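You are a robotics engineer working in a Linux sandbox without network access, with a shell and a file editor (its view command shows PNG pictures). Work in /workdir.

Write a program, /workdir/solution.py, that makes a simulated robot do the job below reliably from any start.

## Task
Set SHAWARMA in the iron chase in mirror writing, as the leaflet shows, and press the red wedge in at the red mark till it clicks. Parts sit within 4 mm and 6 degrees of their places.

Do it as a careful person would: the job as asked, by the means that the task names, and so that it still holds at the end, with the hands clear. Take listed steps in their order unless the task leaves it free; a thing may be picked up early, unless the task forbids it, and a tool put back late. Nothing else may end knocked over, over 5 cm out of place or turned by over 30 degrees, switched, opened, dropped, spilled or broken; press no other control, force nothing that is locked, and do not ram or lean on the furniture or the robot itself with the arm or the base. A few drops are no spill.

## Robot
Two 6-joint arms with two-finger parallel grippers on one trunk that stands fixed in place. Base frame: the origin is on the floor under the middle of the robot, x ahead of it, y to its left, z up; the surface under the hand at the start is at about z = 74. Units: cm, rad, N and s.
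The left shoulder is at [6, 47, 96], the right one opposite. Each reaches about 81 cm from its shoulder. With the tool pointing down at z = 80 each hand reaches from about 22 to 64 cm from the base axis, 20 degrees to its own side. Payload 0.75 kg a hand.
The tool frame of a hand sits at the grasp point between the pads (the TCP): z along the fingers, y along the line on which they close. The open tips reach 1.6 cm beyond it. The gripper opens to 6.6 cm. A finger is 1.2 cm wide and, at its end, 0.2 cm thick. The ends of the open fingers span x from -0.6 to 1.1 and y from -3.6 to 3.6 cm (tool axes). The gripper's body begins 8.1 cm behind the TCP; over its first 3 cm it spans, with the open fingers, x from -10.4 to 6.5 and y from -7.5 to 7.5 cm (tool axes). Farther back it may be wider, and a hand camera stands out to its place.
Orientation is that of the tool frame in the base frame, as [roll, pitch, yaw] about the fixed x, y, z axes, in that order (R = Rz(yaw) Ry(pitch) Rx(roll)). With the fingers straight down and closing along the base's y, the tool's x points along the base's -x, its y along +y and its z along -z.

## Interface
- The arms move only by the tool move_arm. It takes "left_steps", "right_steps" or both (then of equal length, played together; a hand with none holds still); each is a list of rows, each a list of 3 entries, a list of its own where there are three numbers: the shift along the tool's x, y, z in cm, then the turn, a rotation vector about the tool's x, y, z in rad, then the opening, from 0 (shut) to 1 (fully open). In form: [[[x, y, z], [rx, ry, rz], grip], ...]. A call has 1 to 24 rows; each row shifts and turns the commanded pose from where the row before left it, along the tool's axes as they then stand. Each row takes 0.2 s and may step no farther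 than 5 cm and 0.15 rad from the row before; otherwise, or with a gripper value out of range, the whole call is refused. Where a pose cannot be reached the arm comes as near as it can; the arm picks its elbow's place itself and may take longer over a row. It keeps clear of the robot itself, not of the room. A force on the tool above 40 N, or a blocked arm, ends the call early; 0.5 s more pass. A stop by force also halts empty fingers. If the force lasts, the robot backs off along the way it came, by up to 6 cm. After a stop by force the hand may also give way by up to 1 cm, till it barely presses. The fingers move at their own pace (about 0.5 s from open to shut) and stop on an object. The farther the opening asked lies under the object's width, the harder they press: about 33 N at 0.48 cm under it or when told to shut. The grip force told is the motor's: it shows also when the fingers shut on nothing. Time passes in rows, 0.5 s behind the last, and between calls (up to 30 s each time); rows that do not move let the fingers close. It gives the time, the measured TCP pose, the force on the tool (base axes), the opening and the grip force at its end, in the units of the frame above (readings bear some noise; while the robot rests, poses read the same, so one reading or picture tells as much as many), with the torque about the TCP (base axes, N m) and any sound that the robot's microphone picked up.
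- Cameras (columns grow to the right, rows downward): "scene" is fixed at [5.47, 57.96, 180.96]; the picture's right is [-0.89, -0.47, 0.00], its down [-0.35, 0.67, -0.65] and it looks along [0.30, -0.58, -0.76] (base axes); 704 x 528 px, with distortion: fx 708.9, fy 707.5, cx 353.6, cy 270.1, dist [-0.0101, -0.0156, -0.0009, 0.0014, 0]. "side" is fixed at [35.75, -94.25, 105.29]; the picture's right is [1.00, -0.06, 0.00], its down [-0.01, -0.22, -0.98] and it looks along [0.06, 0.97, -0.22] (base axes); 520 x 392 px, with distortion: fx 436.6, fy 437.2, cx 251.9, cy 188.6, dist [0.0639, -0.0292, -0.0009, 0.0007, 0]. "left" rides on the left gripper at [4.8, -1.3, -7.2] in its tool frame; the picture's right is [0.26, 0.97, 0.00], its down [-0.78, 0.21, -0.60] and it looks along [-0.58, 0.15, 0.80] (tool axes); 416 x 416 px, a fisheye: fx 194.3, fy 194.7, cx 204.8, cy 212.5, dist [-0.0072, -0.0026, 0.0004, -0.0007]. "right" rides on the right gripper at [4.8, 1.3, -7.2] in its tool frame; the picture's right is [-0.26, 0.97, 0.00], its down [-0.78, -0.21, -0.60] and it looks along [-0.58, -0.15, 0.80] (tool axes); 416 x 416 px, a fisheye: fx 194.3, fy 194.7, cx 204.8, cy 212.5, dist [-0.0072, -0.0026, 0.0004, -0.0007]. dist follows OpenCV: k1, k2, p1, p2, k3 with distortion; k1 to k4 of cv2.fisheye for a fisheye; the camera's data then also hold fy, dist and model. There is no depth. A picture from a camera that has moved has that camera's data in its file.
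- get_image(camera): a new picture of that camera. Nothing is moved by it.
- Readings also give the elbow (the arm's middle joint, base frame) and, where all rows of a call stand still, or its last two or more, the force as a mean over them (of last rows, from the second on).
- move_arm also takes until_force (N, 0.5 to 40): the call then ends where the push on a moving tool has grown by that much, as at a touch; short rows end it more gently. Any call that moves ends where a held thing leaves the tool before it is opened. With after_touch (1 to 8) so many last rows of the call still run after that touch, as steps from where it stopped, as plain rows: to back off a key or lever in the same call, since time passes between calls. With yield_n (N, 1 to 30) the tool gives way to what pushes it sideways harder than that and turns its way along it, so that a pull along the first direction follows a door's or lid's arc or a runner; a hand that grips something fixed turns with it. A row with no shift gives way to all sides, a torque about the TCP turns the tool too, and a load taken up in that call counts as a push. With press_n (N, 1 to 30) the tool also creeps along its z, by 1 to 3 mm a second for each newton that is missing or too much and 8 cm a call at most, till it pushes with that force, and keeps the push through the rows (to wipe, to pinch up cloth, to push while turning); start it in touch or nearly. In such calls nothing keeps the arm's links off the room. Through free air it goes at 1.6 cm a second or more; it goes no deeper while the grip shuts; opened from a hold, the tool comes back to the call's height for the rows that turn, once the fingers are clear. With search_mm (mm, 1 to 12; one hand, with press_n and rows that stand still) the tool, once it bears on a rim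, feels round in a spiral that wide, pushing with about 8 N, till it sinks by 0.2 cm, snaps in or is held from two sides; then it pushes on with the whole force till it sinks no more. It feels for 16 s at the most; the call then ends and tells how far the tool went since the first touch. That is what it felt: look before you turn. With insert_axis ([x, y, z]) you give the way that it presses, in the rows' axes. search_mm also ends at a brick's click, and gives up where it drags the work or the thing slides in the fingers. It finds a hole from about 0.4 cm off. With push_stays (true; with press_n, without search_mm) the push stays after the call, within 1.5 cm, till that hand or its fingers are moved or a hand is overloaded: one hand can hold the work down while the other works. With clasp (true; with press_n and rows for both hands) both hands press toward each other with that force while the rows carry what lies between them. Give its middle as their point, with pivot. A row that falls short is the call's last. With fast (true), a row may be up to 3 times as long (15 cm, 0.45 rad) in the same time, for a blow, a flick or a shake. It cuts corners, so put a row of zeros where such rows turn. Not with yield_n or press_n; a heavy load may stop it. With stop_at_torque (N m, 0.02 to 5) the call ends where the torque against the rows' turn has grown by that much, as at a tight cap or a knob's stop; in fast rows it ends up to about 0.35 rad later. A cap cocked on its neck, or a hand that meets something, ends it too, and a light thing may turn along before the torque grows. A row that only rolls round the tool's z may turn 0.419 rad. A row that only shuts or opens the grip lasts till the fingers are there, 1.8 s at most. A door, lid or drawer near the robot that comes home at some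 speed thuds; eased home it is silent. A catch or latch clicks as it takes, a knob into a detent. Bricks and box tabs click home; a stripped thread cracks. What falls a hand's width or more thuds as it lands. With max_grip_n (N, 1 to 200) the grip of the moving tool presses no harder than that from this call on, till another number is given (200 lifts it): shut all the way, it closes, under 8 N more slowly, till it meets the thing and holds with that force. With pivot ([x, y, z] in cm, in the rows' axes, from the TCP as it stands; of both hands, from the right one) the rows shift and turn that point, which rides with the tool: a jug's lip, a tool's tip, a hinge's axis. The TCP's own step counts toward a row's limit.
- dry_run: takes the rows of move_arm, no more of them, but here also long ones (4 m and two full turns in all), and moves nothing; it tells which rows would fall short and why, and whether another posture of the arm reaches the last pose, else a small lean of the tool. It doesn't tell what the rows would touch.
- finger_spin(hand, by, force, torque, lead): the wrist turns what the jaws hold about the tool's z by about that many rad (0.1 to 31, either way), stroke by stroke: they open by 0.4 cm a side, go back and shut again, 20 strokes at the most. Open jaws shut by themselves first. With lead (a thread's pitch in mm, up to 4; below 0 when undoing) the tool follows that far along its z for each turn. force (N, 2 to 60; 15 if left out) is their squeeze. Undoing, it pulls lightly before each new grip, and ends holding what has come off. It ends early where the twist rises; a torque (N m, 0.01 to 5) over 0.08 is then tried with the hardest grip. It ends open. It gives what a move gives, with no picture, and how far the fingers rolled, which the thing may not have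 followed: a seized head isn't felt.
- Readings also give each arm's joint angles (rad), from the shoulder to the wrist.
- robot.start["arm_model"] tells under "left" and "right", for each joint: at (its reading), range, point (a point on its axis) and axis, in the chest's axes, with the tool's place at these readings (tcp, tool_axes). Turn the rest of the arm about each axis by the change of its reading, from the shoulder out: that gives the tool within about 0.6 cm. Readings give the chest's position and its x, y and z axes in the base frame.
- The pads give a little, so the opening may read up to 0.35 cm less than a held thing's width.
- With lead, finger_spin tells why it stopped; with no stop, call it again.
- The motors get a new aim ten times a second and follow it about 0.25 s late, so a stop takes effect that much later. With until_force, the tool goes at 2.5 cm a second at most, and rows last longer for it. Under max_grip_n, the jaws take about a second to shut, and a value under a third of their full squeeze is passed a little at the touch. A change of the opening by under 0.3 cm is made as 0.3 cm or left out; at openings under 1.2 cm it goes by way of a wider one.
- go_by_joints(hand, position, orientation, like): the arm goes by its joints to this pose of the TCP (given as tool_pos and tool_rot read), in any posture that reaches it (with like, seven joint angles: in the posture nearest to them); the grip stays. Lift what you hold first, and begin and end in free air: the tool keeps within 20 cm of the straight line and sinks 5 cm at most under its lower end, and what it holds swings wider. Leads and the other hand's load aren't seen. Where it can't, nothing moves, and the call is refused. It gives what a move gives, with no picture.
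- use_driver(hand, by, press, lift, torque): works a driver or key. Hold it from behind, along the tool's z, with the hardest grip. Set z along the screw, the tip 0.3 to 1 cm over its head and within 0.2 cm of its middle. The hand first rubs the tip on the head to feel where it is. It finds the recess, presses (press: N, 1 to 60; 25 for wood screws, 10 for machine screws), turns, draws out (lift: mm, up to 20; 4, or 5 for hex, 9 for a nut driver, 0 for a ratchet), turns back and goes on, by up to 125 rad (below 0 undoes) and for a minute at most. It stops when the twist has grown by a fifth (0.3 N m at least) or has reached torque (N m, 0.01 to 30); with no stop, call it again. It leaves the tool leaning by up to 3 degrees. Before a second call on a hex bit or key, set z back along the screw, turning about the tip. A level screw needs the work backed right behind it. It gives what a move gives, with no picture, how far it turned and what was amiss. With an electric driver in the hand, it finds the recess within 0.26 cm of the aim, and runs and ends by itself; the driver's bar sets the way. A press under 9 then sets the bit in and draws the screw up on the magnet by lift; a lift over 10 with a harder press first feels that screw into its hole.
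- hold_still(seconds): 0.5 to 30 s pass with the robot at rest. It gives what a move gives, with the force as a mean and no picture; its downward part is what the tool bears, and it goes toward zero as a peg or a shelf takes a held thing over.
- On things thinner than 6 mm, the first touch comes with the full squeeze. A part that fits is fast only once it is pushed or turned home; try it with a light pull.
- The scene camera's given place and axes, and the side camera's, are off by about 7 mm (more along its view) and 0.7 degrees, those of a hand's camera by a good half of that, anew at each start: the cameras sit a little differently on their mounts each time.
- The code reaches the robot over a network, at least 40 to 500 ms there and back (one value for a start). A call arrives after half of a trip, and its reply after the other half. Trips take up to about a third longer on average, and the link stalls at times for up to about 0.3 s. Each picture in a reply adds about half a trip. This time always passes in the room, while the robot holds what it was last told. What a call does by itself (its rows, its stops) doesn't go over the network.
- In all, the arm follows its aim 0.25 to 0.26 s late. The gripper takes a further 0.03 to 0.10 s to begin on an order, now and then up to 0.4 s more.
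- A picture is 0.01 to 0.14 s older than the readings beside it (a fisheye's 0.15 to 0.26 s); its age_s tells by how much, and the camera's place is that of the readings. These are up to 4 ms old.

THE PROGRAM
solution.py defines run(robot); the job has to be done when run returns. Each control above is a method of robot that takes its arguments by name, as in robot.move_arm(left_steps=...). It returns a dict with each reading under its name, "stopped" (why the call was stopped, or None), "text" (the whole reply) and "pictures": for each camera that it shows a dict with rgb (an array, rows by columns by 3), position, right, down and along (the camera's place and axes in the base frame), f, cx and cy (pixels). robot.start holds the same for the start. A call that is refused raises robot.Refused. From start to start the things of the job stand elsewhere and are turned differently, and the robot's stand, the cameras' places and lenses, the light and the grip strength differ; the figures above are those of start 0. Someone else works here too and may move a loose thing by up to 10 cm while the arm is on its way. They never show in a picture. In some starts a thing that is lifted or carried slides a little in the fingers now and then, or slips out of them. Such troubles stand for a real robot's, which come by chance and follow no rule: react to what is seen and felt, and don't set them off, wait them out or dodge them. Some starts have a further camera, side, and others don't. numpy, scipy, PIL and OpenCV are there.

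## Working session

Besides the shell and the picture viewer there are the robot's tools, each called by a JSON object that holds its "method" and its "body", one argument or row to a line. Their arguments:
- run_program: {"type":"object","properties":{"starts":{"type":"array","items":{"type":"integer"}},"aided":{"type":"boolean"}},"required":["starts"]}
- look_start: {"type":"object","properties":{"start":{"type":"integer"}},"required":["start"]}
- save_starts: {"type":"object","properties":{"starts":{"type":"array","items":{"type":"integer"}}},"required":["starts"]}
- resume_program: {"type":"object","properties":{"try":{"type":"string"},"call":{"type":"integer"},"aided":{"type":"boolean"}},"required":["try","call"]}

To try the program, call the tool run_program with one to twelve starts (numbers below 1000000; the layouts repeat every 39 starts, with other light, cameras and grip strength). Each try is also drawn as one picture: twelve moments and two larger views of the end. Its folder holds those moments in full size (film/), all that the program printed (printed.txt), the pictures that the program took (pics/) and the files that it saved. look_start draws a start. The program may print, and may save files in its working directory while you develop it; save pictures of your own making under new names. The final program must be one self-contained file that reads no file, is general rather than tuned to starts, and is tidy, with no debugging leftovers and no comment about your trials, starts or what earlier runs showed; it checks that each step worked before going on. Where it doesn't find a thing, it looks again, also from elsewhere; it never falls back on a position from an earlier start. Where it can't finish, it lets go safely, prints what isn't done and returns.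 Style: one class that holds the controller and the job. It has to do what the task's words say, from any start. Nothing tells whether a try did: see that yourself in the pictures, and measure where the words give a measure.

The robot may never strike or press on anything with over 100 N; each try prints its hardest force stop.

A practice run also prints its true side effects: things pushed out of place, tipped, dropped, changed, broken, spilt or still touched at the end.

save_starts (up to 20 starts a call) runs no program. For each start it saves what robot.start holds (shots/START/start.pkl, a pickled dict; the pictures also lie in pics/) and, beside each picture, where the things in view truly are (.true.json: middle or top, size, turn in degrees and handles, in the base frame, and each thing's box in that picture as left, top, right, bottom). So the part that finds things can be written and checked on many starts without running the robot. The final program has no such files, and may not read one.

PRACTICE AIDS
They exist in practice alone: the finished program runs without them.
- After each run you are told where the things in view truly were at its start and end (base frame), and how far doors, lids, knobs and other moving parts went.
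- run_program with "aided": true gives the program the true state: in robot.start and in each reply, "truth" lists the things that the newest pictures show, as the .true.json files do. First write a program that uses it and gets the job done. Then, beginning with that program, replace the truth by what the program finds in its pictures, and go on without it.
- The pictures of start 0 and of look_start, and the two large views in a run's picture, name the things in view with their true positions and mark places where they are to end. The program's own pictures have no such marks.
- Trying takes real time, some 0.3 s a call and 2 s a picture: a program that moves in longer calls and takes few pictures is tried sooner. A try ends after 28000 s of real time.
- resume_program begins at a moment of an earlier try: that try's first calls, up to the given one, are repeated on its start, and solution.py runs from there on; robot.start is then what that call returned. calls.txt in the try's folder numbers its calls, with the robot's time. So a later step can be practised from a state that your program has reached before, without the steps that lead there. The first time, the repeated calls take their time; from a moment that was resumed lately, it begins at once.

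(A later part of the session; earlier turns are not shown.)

```bash
cd /workdir && ls && cat build.sh && wc -l src/*.py && cat src/4_job.py
```

```text
build.sh
exp
final.py
pics
runs
shots
solution.py
src
start0
summ.py
t
v
#!/bin/bash
cd /workdir; cat src/1_geo.py src/2_see.py src/3_arm.py src/4_job.py > final.py
if [ "$1" = final ]; then cp final.py solution.py; else cat final.py src/9_dev.py $1 > solution.py; fi
python -c "import ast;ast.parse(open('/workdir/solution.py').read())"; wc -l final.py
  129 src/1_geo.py
  439 src/2_see.py
  188 src/3_arm.py
  577 src/4_job.py
   65 src/9_dev.py
 1398 total


ORDER = [*WORD, WEDGE]
CRUISE = 8.5
GAP = 0.8
ENTERED = RIM - FLOOR - 0.3
SAME_WHEN_TURNED = ("S", "H", WEDGE)


class Typesetter:
    """The controller of both arms and the job."""

    def __init__(self, robot):
        self.robot = robot
        self.arms = [new_arm("left", 1), new_arm("right", -1)]
        self.parts, self.row = [], []
        self.chase, self.leaflet = pose(), None
        self.kit = kit_shape(self.chase)
        self.lost_at = np.zeros(3)
        self.note(robot.start)

    # Moving

    def note(self, reply):
        self.reply = reply
        for arm in self.arms:
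            R = Rotation.from_euler("xyz", reply[arm.name + "_tool_rot"]).as_matrix()
            arm.q = solve_joints(inverse(arm.shoulder) @ pose(R, reply[arm.name + "_tool_pos"]))
            arm.opening, arm.force = reply[arm.name + "_opening"], np.array(reply[arm.name + "_ft_force"])

    def jump(self, arm, aim):
        """Commands a pose in the robot's frame outright, so that the command is known."""
        self.note(self.robot.go_by_joints(hand=arm.name, position=aim[:3, 3].tolist(),
                                          orientation=Rotation.from_matrix(aim[:3, :3]).as_euler("xyz").tolist()))
        arm.aim = aim

    def send(self, arm, aims):
        """Plays commanded poses; raises InterruptedError where the robot stops on the way."""
        rows = rows_to(arm.aim, aims, arm.grip)
        arm.aim = aims[-1]
        for first in range(0, len(rows), 24):
            self.note(self.robot.move_arm(**{arm.name + "_steps": rows[first:first + 24]}))
            if self.reply["stopped"]:
                arm.aim = arm.shoulder @ links(arm.q)[0]
                raise InterruptedError(self.reply["stopped"])

    def follow(self, arm, path, free=True):
        """Leads the joints along a path and leaves them at rest. A move through free air teaches their friction."""
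        aims, last, way, run = [], arm.q, np.zeros(6), np.zeros(6)
        for q in path:
            step = np.where(abs(q - last) > DEAD_BAND, q - last, 0)
            run = np.where(step * way < 0, 0, run) + abs(step)
            way, last = np.where(step, np.sign(step), way), last + step
            aims.append(command(arm, q, way))
        self.send(arm, aims + [aims[-1], command(arm, path[-1], 0)])
        if free:
            arm.trim += 0.4 * np.array([way > 0, way < 0]) * (run > 0.01) * np.clip(arm.q - path[-1], -0.01, 0.01)

    def glide(self, arm, T, step=1.5, free=True):
        """Moves the tool straight to a pose. Tells how far from it the tool ends."""
        self.follow(arm, line(arm.q, joints_for(arm, T), step), free)
        return tool_pose(arm)[:3, 3] - T[:3, 3]

    def travel(self, arm, T):
        """Takes the tool up, across as low as is safe, and down to a pose, with the other arm out of the way."""
        for other in self.arms:
            if other is not arm and not other.parked:
                self.park(other)
        room, body = self.room(arm), hand_points(arm.opening)[1]
        for height in CRUISE + 3 * np.arange(6):
            stations = [arm.q] + [joints_for(arm, U) for U in (raised(arm, tool_pose(arm), height), raised(arm, T, height), T)]
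            up, across, down = (line(a, b, step) if norm(a - b) > 0.01 else [b]
                                for a, b, step in zip(stations, stations[1:], (2.5, 4.0, 2.5)))
            if headroom(room[2], np.array([tool_pose(arm, q) for q in across]), body).min() > 2:
                break
        arm.parked = False
        self.follow(arm, up + across + down)

    def park(self, arm):
        self.travel(arm, robot_frame(arm) @ parking(arm))
        arm.parked = True

    def set_opening(self, arm, opening, wait=True):
        arm.grip = float(np.clip(opening / FULL_OPENING, 0, 1))
        if wait:
            self.send(arm, [arm.aim] * 3)

    def room(self, arm, without=None):
        others = [part for part in self.parts + self.row if part is not without]
        return height_map(others, self.chase, self.leaflet, robot_frame(arm))

    # Looking

    def snap(self, arm):
        """A picture from this hand, with the fingers masked. The first one also finds the camera's mount."""
        view = make_view(self.robot.get_image(camera=arm.name)["pictures"][arm.name])
        if arm.mount is None:
            view.pose = inverse(arm.shoulder @ links(arm.q)[0]) @ view.pose
            spread = adjoint(view.pose) @ spread_of(0.25, 0.25, 0.6, 0.006, 0.006, 0.006) @ adjoint(view.pose).T
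            fit = align([view], finger_shape(arm.opening), pose(), spread, (20, 14, 10, 6, 4, 3, 2))
            if fit.support < 0.8:
                return None
            arm.mount = inverse(fit.pose) @ view.pose
        view.pose = arm.mount
        for side, piece in product((-1, 1), FINGER):
            cover(view, (piece + Y * arm.opening / 2) * [1, side, 1])
        view.pose = tool_pose(arm) @ arm.mount
        return view

    def look(self, arm):
        """A picture from this hand, placed in the kit's frame."""
        view = self.snap(arm)
        clear = view.clear.copy()
        if arm.held:
            cover(view, carry(tool_pose(arm) @ arm.hold, part_shape(arm.held.kind).vertices))
        register(arm, view, self.kit)
        view.clear = clear
        return view

    def meet_kit(self, arm):
        """Finds the kit from high above and ties the arm's frame to it."""
        for x, y, tilt in ((40, 6, 0.25), (34, 0, 0.1), (44, 20, 0.35), (36, 30, 0.2)):
            self.jump(arm, pose(turn(1, -tilt) @ DOWN, [x, y * arm.side, 102]))
            self.send(arm, [command(arm, arm.q, 0)] * 2)
            arm.base, arm.spread, arm.parked = arm.shoulder, ARM_SPREAD, False
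            view = self.snap(arm)
            if view:
                arm.base = inverse(locate_kit(view)) @ arm.base
                if register(arm, view, self.kit) > 130:
                    return view
        raise RuntimeError("the board with the chase is not found")

    def view_from(self, target, toward=Z, distance=17, yaws=np.arange(12) * np.pi / 6, arms=None):
        """Looks at a point from as near to this direction as an arm gets with ease."""
        turns, options = leaning(yaws), []
        for arm, angle in product(arms or self.arms, (0.15, 0.6) if toward[2] < 0.9 else (0.15,)):
            back = -turns @ unit(np.array([-np.tan(angle), -arm.mount[1, 3] * angle / 4, 1]))
            tools = pose(turns, target + distance * back - turns @ arm.mount[:3, 3])
            cost = effort(arm, tools, FULL_OPENING, self.room(arm)) + 25 * norm(back - toward) ** 2 + 2 * arm.parked
            cost[tools[:, 2, 3] < 6.5] = np.inf
            options.append((cost.min(), arm, tools[cost.argmin()]))
        cost, arm, tool = min(options, key=lambda option: option[0])
        if cost == np.inf:
            return None
        if not arm.held:
            self.set_opening(arm, FULL_OPENING, wait=False)
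        self.travel(arm, tool)
        return self.look(arm)

    def survey(self):
        """Finds the kit, the leaflet and the loose parts."""
        for arm in self.arms:
            self.jump(arm, shift(4 * Z) @ parking(arm))
            arm.parked = True
        best, self.leaflet = 0.3, shift([BOARD[1, 0] + 3, 0, TABLE])
        for arm in self.arms:
            views = [self.meet_kit(arm)]
            for x, y in ((-11, 9), (7, 9), (7, 27), (-11, 27)):
                leaflet, score = locate_leaflet(views[-1])
                if score > best:
                    self.leaflet, best = leaflet, score
                views += filter(None, [self.view_from(np.array([x, y * arm.side, 0]), Z, 26, [0], [arm])])
            for view in views[1:]:
                self.notice(view)
            if arm is self.arms[0]:
                self.park(arm)

    def is_loose(self, part):
        """Whether a find can be a loose part, rather than a set letter or a drawing on the leaflet."""
        middle = part.pose[:3, 3]
        return ((inverse(self.leaflet) @ part.pose)[0, 3] < 0.5 and TABLE < middle[2] < 6
                and all(apart(part, other) > (2.8 if other.kind == part.kind else 1.6) for other in self.row))

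    def keep(self, part):
        """Enters a part among the loose ones in place of whatever was known there."""
        if part.flat:
            part.pose = settled(part.kind, part.pose)
        self.parts = [other for other in self.parts if apart(part, other) > 1.8] + [part]

    def forget(self, part):
        self.parts = [other for other in self.parts if other is not part]
        self.lost_at = part.pose[:3, 3]

    def notice(self, view, blanks=False):
        """Brings the list of loose parts up to date with a view."""
        found = [part for part in find_parts([view], blanks) if self.is_loose(part)]
        for part in self.parts:
            again = track([view], part.kind, part.pose)
            whole = shows(view, carry(part.pose, 1.2 * part_shape(part.kind).vertices)).all()
            plain = whole and again.scale > min(0.8 * part.scale, 9)
            twins = [other for other in found if apart(part, other) < 2.2]
            found = [other for other in found if apart(part, other) >= 2.2]
            if twins and (plain or part.kind in BLANKS) and (merit(twins[0]) > merit(again) + 0.02 or again.score < 0.6):
                self.forget(part)
                found += twins
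            elif plain and again.score < 0.5:
                self.forget(part)
            elif plain and again.score > SURE and again.scale > part.scale and not part.examined:
                found.append(again)
        for part in found:
            self.keep(part)

    def examine(self, part):
        """Looks at a part from its sides. A block that stays blank has its letter on the side seen least."""
        middle = part.pose[:3, 3]
        sides = [sign * axis for axis in part.pose[:3, [2, 0]].T if abs(axis[2]) < 0.72 for sign in (1, -1)]
        views = list(filter(None, (self.view_from(middle, unit(unit(side * [1, 1, 0]) + 1.1 * Z)) for side in sides)))
        self.forget(part)
        found = best_of(other for i in range(len(views)) for other in find_parts(views[i:] + views[:i], True, middle)
                        if apart(part, other) < 2.5 and self.is_loose(other))
        if found and found.kind in BLANKS:
            eyes = unit(np.array([view.pose[:3, 3] for view in views]) - middle)
            turned = found.pose @ pose(turn(1, np.arange(4) * np.pi / 2))
            found.pose = max((T for T in turned if (eyes @ T[:3, 2]).max() < 0.42), key=lambda T: T[2, 2], default=found.pose)
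            found.flat = False
        if found:
            found.examined = True
            self.keep(found)

    def find(self, kind):
        """The next loose part of this kind, or a blank block that may be it. Looks round while one is missing."""
        places = [np.array([x, y, 0.0]) for x in (-16, -1, 14) for y in (-34, -17, 0, 17, 34)] + [self.lost_at * [1, 1, 0]]
        places.sort(key=lambda place: norm(place - self.lost_at))
        sights = [(place, yaws) for yaws in ([0], [-1.5, 1.5]) for place in places]
        wanted = ORDER[len(self.row):].count(kind)
        for _ in range(60):
            fitting = sorted((part for part in self.parts if part.kind == kind),
                             key=lambda part: (not self.on_chase(part), norm(part.pose[:3, 3] - self.lost_at)))
            blanks = [part for part in self.parts if part.kind in BLANKS and kind != WEDGE and len(fitting) < wanted]
            doubtful = [part for part in fitting[:1] + blanks
                        if not (part.examined or part.kind == kind and part.flat and part.pose[2, 2] > 0.9)]
            if doubtful:
                self.examine(doubtful[0])
            elif len(fitting + blanks) < wanted and sights:
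                view = self.view_from(sights[0][0], Z, 23, sights.pop(0)[1])
                if view:
                    self.notice(view, blanks=kind != WEDGE)
            elif fitting + blanks:
                return (blanks + fitting)[0]
        raise RuntimeError(f"no loose {kind} is found")

    def spot(self, view, part):
        """A known part as a view shows it, with the faces of the other set letters left out."""
        view = Record(**{**vars(view), "clear": view.clear.copy()})
        for other in self.row:
            if other is not part:
                cover(view, carry(other.pose, corners([half_size(other.kind) * [-1, -1, 1], half_size(other.kind)])))
        return track([view], part.kind, part.pose, spread_of(*[0.5] * 3, *[0.04 if part.examined else 0.15] * 3))

    def follow_chase(self, view, guess, play):
        """Keeps up with a chase that has shifted, and with the letters in it. Tells whether it is seen."""
        spread = spread_of(play, play / 2, 1e-3, 1e-4, 1e-4, play / 20)
        fit = align([view], chase_shape(), guess, spread, (int(6 + 8 * play), 5, 3, 2))
        seen = fit.found > 30 and fit.support > 0.45
        if seen:
            for part in self.row:
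                part.pose = fit.pose @ inverse(self.chase) @ part.pose
            self.chase, self.kit = fit.pose, kit_shape(fit.pose)
        return seen

    def find_chase(self, arm):
        """Looks for the chase from high above."""
        for yaw in (0, 1.5, -1.5):
            view = self.view_from(self.chase[:3, 3], Z, 26, [yaw], [arm])
            if view and self.follow_chase(view, locate_chase(view), 1.0):
                return
        raise InterruptedError("the chase is not seen")

    def on_chase(self, part):
        return within(CHANNEL, (inverse(self.chase) @ part.pose)[:3, 3], 1.0)

    def seats(self, index):
        """The right poses of a part in the chase: a letter against the row, the wedge in the room that is left."""
        kind, end = ORDER[index], CHANNEL[0, 1] + sum(WIDTH[kind] for kind in ORDER[:index])
        middle = (end + CHANNEL[1, 1]) / 2 + 0.1 if kind == WEDGE else end + WIDTH[kind] / 2
        yaws = np.array([-1, 1] if kind in SAME_WHEN_TURNED else [-1]) * np.pi / 2
        return self.chase @ pose(turn(2, yaws), [0, middle, FLOOR + BODY / 2])

    def sits(self, part, index):
        offs = [twist_between(seat, part.pose) for seat in self.seats(index)]
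        return part.likely and any(norm(off[:3]) < 0.35 and norm(off[3:]) < (0.2 if part.kind == WEDGE else 0.09)
                                   for off in offs)

    def check_row(self):
        """Looks the row over and cuts it back to the first part that no view shows in its seat."""
        view = None
        for index, part in enumerate(self.row):
            yaws = [1.5, -1.5, 0]
            while not (view and self.sits(self.spot(view, part), index)):
                if not yaws:
                    self.row, self.parts, self.lost_at = self.row[:index], self.parts + self.row[index + 1:], part.pose[:3, 3]
                    return
                view = self.view_from(part.pose[:3, 3] * [1, 0.7, 1], Z, 18, [yaws.pop()])

    # Planning

    def rests(self, part, room):
        """Poses in which the part can be put down on free board, where the arms work with ease."""
        places = square(15, 2.0).reshape(-1, 3)
        places = places[within(BOARD, places, -3)]
        space = sum(headroom(room[2], shift(places), turn(2, np.arange(12) * np.pi / 6) @ X * radius) > -0.1
                    for radius in (0, 1.2, 2.2, 3.5, 5))
        places, space = places[space >= 3], space[space >= 3]
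        homes = carry(robot_frame(self.arms[0]), [[x, y, TABLE_HEIGHT] for x, y in
                                                  ((30, 0), (34, -6), (34, 6), (33, -18), (33, 18), (43, -24), (43, 24))])
        places = places[np.unique([np.argsort(norm(places - home) - 4 * space)[:2] for home in homes])]
        lying = settled(part.kind, part.pose)[:3, :3]
        ways = [np.eye(3)] + [lying] * int(lying[2, 2] < 0.5) + [turn(1, np.pi / 2)] * int(lying[2, 2] < -0.5)
        return np.array([shift(place) @ pose(turn(2, yaw) @ way, -Z * (part_shape(part.kind).vertices @ way[2]).min())
                         for place in places for way in ways for yaw in np.arange(12) * np.pi / 6])

    def plan(self, part, failures):
        """The first step of the easiest way to the seat: arm, grasp, and the tool's pose at a rest if one is needed.

        A part that is not yet due goes to a rest. The more often it has failed, the more the grasp is varied.
        """
        room, seats = self.room(self.arms[0], without=part), shift(0.8 * Z) @ self.seats(len(self.row))
        picking = np.array([grasp_efforts(self.arms, part.kind, [part.pose], room, manner) for manner in MANNERS])
        seating = grasp_efforts(self.arms, part.kind, seats, room)
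        seating[:, :, 0] = np.inf
        onward = seating + (0 if part.kind == ORDER[len(self.row)] else np.inf)
        if (picking + onward).min() > 7:
            rests = self.rests(part, room)
            leaving = grasp_efforts(self.arms, part.kind, rests, room)
            tippings = np.arange(-4, 5) * (part.kind != WEDGE)
            arrivals = np.array([np.roll(leaving, -steps, 3) + 0.6 * abs(steps) for steps in tippings])
            remaining = seating.min(1, keepdims=True)
            for _ in range(3):
                resting = arrivals.min(0) + 6 + (leaving + remaining).min((0, 2, 3, 4), keepdims=True)
                remaining = np.minimum(remaining, resting.min(1, keepdims=True))
            onward = np.concatenate([onward, resting], 1)
        total = picking + onward + 0.5 * np.reshape([arm.parked for arm in self.arms], (2, 1, 1, 1, 1))
        total += 2 * max(0, failures - 1) * np.random.default_rng(failures).random((len(MANNERS), 2, 1, 2, 1, 2))
        if total.min() == np.inf:
            self.forget(part)
            raise InterruptedError(f"no grasp reaches the {part.kind}")
        manner, hand, goal, axis, angle, side = np.unravel_index(total.argmin(), total.shape)
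        manner = MANNERS[manner]
        holds = grasps(part.kind, manner.back)[axis, :, side]
        step = Record(arm=self.arms[hand], grasp=grasps(part.kind, manner.back, manner.roll)[axis, angle, side],
                      hold=inverse(holds[angle]), span=2 * half_size(part.kind)[axis], seat=goal, rest=None)
        if goal >= len(seats):
            angle += tippings[arrivals[:, hand, goal - len(seats), axis, angle, side].argmin()]
            step.rest = rests[goal - len(seats)] @ holds[angle % len(holds)]
        return step

    # Handling. A step that fails raises InterruptedError.

    def pick(self, part, step):
        """Takes the part after two last looks at it."""
        arm, across = step.arm, (part.pose @ step.grasp)[:3, 1]
        up = unit(Z - across * across[2])
        above = up * ((part_shape(part.kind).vertices @ part.pose[:3, :3].T @ up).max() + 1.0)
        self.set_opening(arm, FULL_OPENING, wait=False)
        self.travel(arm, raised(arm, shift(above + 3.5 * Z) @ part.pose @ step.grasp, 0))
        for offset in (above, 0 * Z):
            view = self.look(arm)
            seen = self.spot(view, part)
            if not seen.likely:
                self.forget(part)
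                self.notice(view)
                raise InterruptedError(f"the {part.kind} is not where it was")
            if part.flat:
                seen.pose[:3, :3] = settled(part.kind, seen.pose)[:3, :3]
            part.pose = seen.pose
            self.set_opening(arm, step.span + PLAY, wait=False)
            miss = self.glide(arm, shift(offset) @ part.pose @ step.grasp, free=offset.any())
        for _ in range(2):
            if norm(miss) > 0.25:
                miss = self.glide(arm, part.pose @ step.grasp, free=False)
        if norm(miss) < 0.5:
            self.set_opening(arm, 0)
        self.forget(part)
        if not -0.5 < arm.opening - step.span < 0.25:
            self.set_opening(arm, max(step.span, arm.opening) + PLAY)
            raise InterruptedError(f"the fingers have missed the {part.kind}")
        arm.held, arm.hold = part, step.hold

    def check_hold(self, arm, view):
        """Learns from a view how the part sits in the fingers. Tells whether it is seen there."""
        across = abs(arm.hold[1, :3]) > 0.7
        seen = max((track([view], arm.held.kind, tool_pose(arm) @ arm.hold,
                          spread_of(*np.where(across, 0.01, play), *np.where(across, play / 4, 0.002)))
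                    for play in (0.4, 0.9)), key=merit)
        if seen.likely:
            arm.hold = inverse(tool_pose(arm)) @ seen.pose
        return seen.likely

    def let_go(self, arm):
        """Opens the hand, draws it up and gives the part as it is then seen."""
        part, arm.held = arm.held, None
        part.pose, part.examined = settled(part.kind, tool_pose(arm) @ arm.hold), False
        self.lost_at = part.pose[:3, 3]
        self.set_opening(arm, arm.opening + PLAY)
        self.glide(arm, raised(arm, shift(3 * Z) @ tool_pose(arm), CRUISE))
        self.set_opening(arm, FULL_OPENING)
        return self.spot(self.look(arm), part)

    def put_down(self, arm, tool):
        """Sets the held part on the board with the tool in about this pose."""
        self.travel(arm, raised(arm, shift(3 * Z) @ tool, 0))
        self.check_hold(arm, self.look(arm))
        lowest = carry(tool @ arm.hold, part_shape(arm.held.kind).vertices)[:, 2].min()
        self.glide(arm, shift(-lowest * Z) @ tool, 1.0, free=False)
        part = self.let_go(arm)
        if part.likely:
            self.keep(part)

    def insert(self, arm, seat):
        """Lowers the held part into the channel and slides it up to the row."""
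        kind, index = arm.held.kind, len(self.row)
        gap = 0 if kind == WEDGE else GAP

        def tool_at(y, z):
            return shift(self.chase[:3, :3] @ [0, y, z]) @ self.seats(index)[seat] @ inverse(arm.hold)

        def off_seat():
            return (tool_pose(arm) - tool_at(0, 0))[:3, 3] @ self.chase[:3, :3]

        for width in (0.25, 0.4, 0.55):
            self.travel(arm, raised(arm, tool_at(gap, BODY + 1.2), 0))
            view = self.look(arm)
            if not self.follow_chase(view, self.chase, 0.1):
                self.find_chase(arm)
                raise InterruptedError("the chase has moved")
            seen = self.check_hold(arm, view)
            lift = max(0, RIM - carry(tool_at(0, 0), hand_points(arm.opening)[0])[:, 2].min())
            if not seen or lift > ENTERED - 0.25:
                raise InterruptedError(f"the {kind} sits badly in the fingers")
            self.glide(arm, tool_at(gap, lift), 0.5, free=False)
            if off_seat()[2] > ENTERED:
                self.sweep(arm, tool_at(gap, lift - 0.3), off_seat()[0], width)
            if off_seat()[2] < ENTERED:
                break
        else:
            raise InterruptedError(f"the {kind} does not enter the channel")
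        for beyond in (0.3, 0.55):
            if gap and off_seat()[1] > 0:
                self.glide(arm, tool_at(-beyond, lift - 0.3), 0.3, free=False)
        part = self.let_go(arm)
        if not self.sits(part, index):
            raise InterruptedError(f"the {kind} does not sit well")
        part.pose = settled(kind, part.pose)
        self.row.append(part)

    def sweep(self, arm, tool, aside, width):
        """Leans a part lightly on the rim and turns the waist to and fro, so that the part slides into the channel."""
        rate = (arm.base[:3, :3] @ levers(arm.q)[0]) @ self.chase[:3, 0]
        swing = np.copysign(width, aside)
        shifts = np.interp(np.arange(22), [0, 7, 18, 21], [0, -aside - swing, -aside + swing, -aside])
        self.follow(arm, list(joints_for(arm, tool) + np.outer(np.clip(shifts / rate, -0.03, 0.03), np.eye(6)[0])), free=False)

    def press(self, arm, tool):
        """Lands the shut fingers on the wedge and pushes down harder and harder. Tells whether it clicks."""
        along, aim = self.chase[:3, 1], tool
        for _ in range(4):
            self.glide(arm, shift(Z) @ aim)
            self.glide(arm, aim, 0.5, free=False)
            landed = tool_pose(arm)[:3, 3]
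            if abs((landed - tool[:3, 3]) @ along) < 0.15:
                break
            aim = shift(0.7 * (tool[:3, 3] - landed) * [1, 1, 0]) @ aim
        resting, clicked, leaned = arm.aim, False, 0.0
        for force in range(4, 25, 2):
            q = solve_joints(inverse(arm.shoulder) @ resting) - force * COMPLIANCE * levers(arm.q)[:, 2]
            self.send(arm, [shift(-leaned * along @ arm.base[:3, :3]) @ arm.shoulder @ links(q)[0]] * 3)
            clicked = any(sound in self.reply["text"].partition("heard:")[2] for sound in ("snap", "click"))
            drift = tool_pose(arm)[:3, 3] - landed
            leaned += drift @ along
            log("press", force, landed - tool[:3, 3], drift, self.reply.get(arm.name + "_mean force"), tool[:3, 2], norm(stretch(arm, tool)))
            if clicked or norm(drift) > 0.8:
                break
        self.send(arm, [arm.aim @ from_twist(share * twist_between(arm.aim, resting)) for share in (0.3, 0.6, 1)])
        self.glide(arm, shift(2 * Z) @ tool, free=False)
        return clicked

    def recover(self):
        """After a mishap: draws the working hand up, learns its command anew, and puts down what it still holds."""
        for arm in self.arms:
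            if arm.parked:
                continue
            if arm.held:
                self.lost_at = tool_pose(arm)[:3, 3]
            self.glide(arm, raised(arm, shift(2 * Z) @ tool_pose(arm), CRUISE), free=False)
            self.jump(arm, arm.aim)
            if arm.held and arm.opening > 1:
                arm.held.pose = tool_pose(arm) @ arm.hold
                room = self.room(arm)
                tools = self.rests(arm.held, room) @ inverse(arm.hold)
                self.put_down(arm, tools[effort(arm, tools, arm.opening + PLAY, room).argmin()])
            arm.held = None

    # The job

    def set_part(self, kind):
        """Clears the chase and brings one part to its seat, by way of rests where a single grasp does not do."""
        failures, upset = 0, False
        for _ in range(24):
            try:
                if upset:
                    self.recover()
                    upset = False
                part = self.find(kind)
                part = next((other for other in self.parts if other.kind != kind and self.on_chase(other)), part)
                step = self.plan(part, failures)
                self.pick(part, step)
                if step.rest is None:
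                    return self.insert(step.arm, step.seat)
                self.put_down(step.arm, step.rest)
            except (InterruptedError, self.robot.Refused) as trouble:
                print(f"While setting the {kind}: {trouble}")
                failures, upset = failures + 1, True
        raise RuntimeError(f"the {kind} could not be set")

    def lock(self):
        """Presses the wedge home. Tells whether it clicks."""
        wedge = self.row[-1]
        tools = wedge.pose @ pose(leaning([-np.pi / 2, np.pi / 2]), (WEDGE_TOP - BODY / 2) * Z) @ shift(-TIP)
        costs = np.array([effort(arm, tools, 0, self.room(arm, without=wedge)) for arm in self.arms])
        if costs.min() == np.inf:
            raise RuntimeError("the wedge is out of reach")
        hand, lean = np.unravel_index(costs.argmin(), costs.shape)
        arm = self.arms[hand]
        try:
            self.travel(arm, raised(arm, shift(2 * Z) @ tools[lean], 0))
            self.look(arm)
            self.set_opening(arm, 0)
            return self.press(arm, tools[lean])
        except InterruptedError as trouble:
            print(f"While pressing the wedge: {trouble}")
            self.recover()
            return False

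    def work(self):
        self.survey()
        for _ in range(6):
            for kind in WORD[len(self.row):]:
                self.set_part(kind)
            self.check_row()
            if len(self.row) == len(WORD):
                self.set_part(WEDGE)
            if len(self.row) == len(ORDER) and self.lock():
                return
        raise RuntimeError("the wedge does not click")

    def withdraw(self):
        """Lets go of everything and takes both hands clear."""
        for _ in range(3):
            try:
                self.recover()
                for arm in self.arms:
                    if not arm.parked:
                        self.park(arm)
                return
            except (InterruptedError, self.robot.Refused) as trouble:
                print(f"While withdrawing: {trouble}")

    def run(self):
        try:
            self.work()
            print(f"{WORD} is set and the wedge has clicked home.")
        except (RuntimeError, InterruptedError, self.robot.Refused) as trouble:
            print(f"Stopped, as {trouble}. Not set: {', '.join(ORDER[len(self.row):]) or 'nothing'}. "
                  "The wedge is not pressed home.")
        self.withdraw()


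def robot_frame(arm):
    return arm.base @ inverse(arm.shoulder)


def parking(arm):
    return pose(DOWN, [31, 50 * arm.side, 98])


def run(robot):
    Typesetter(robot).run()
```

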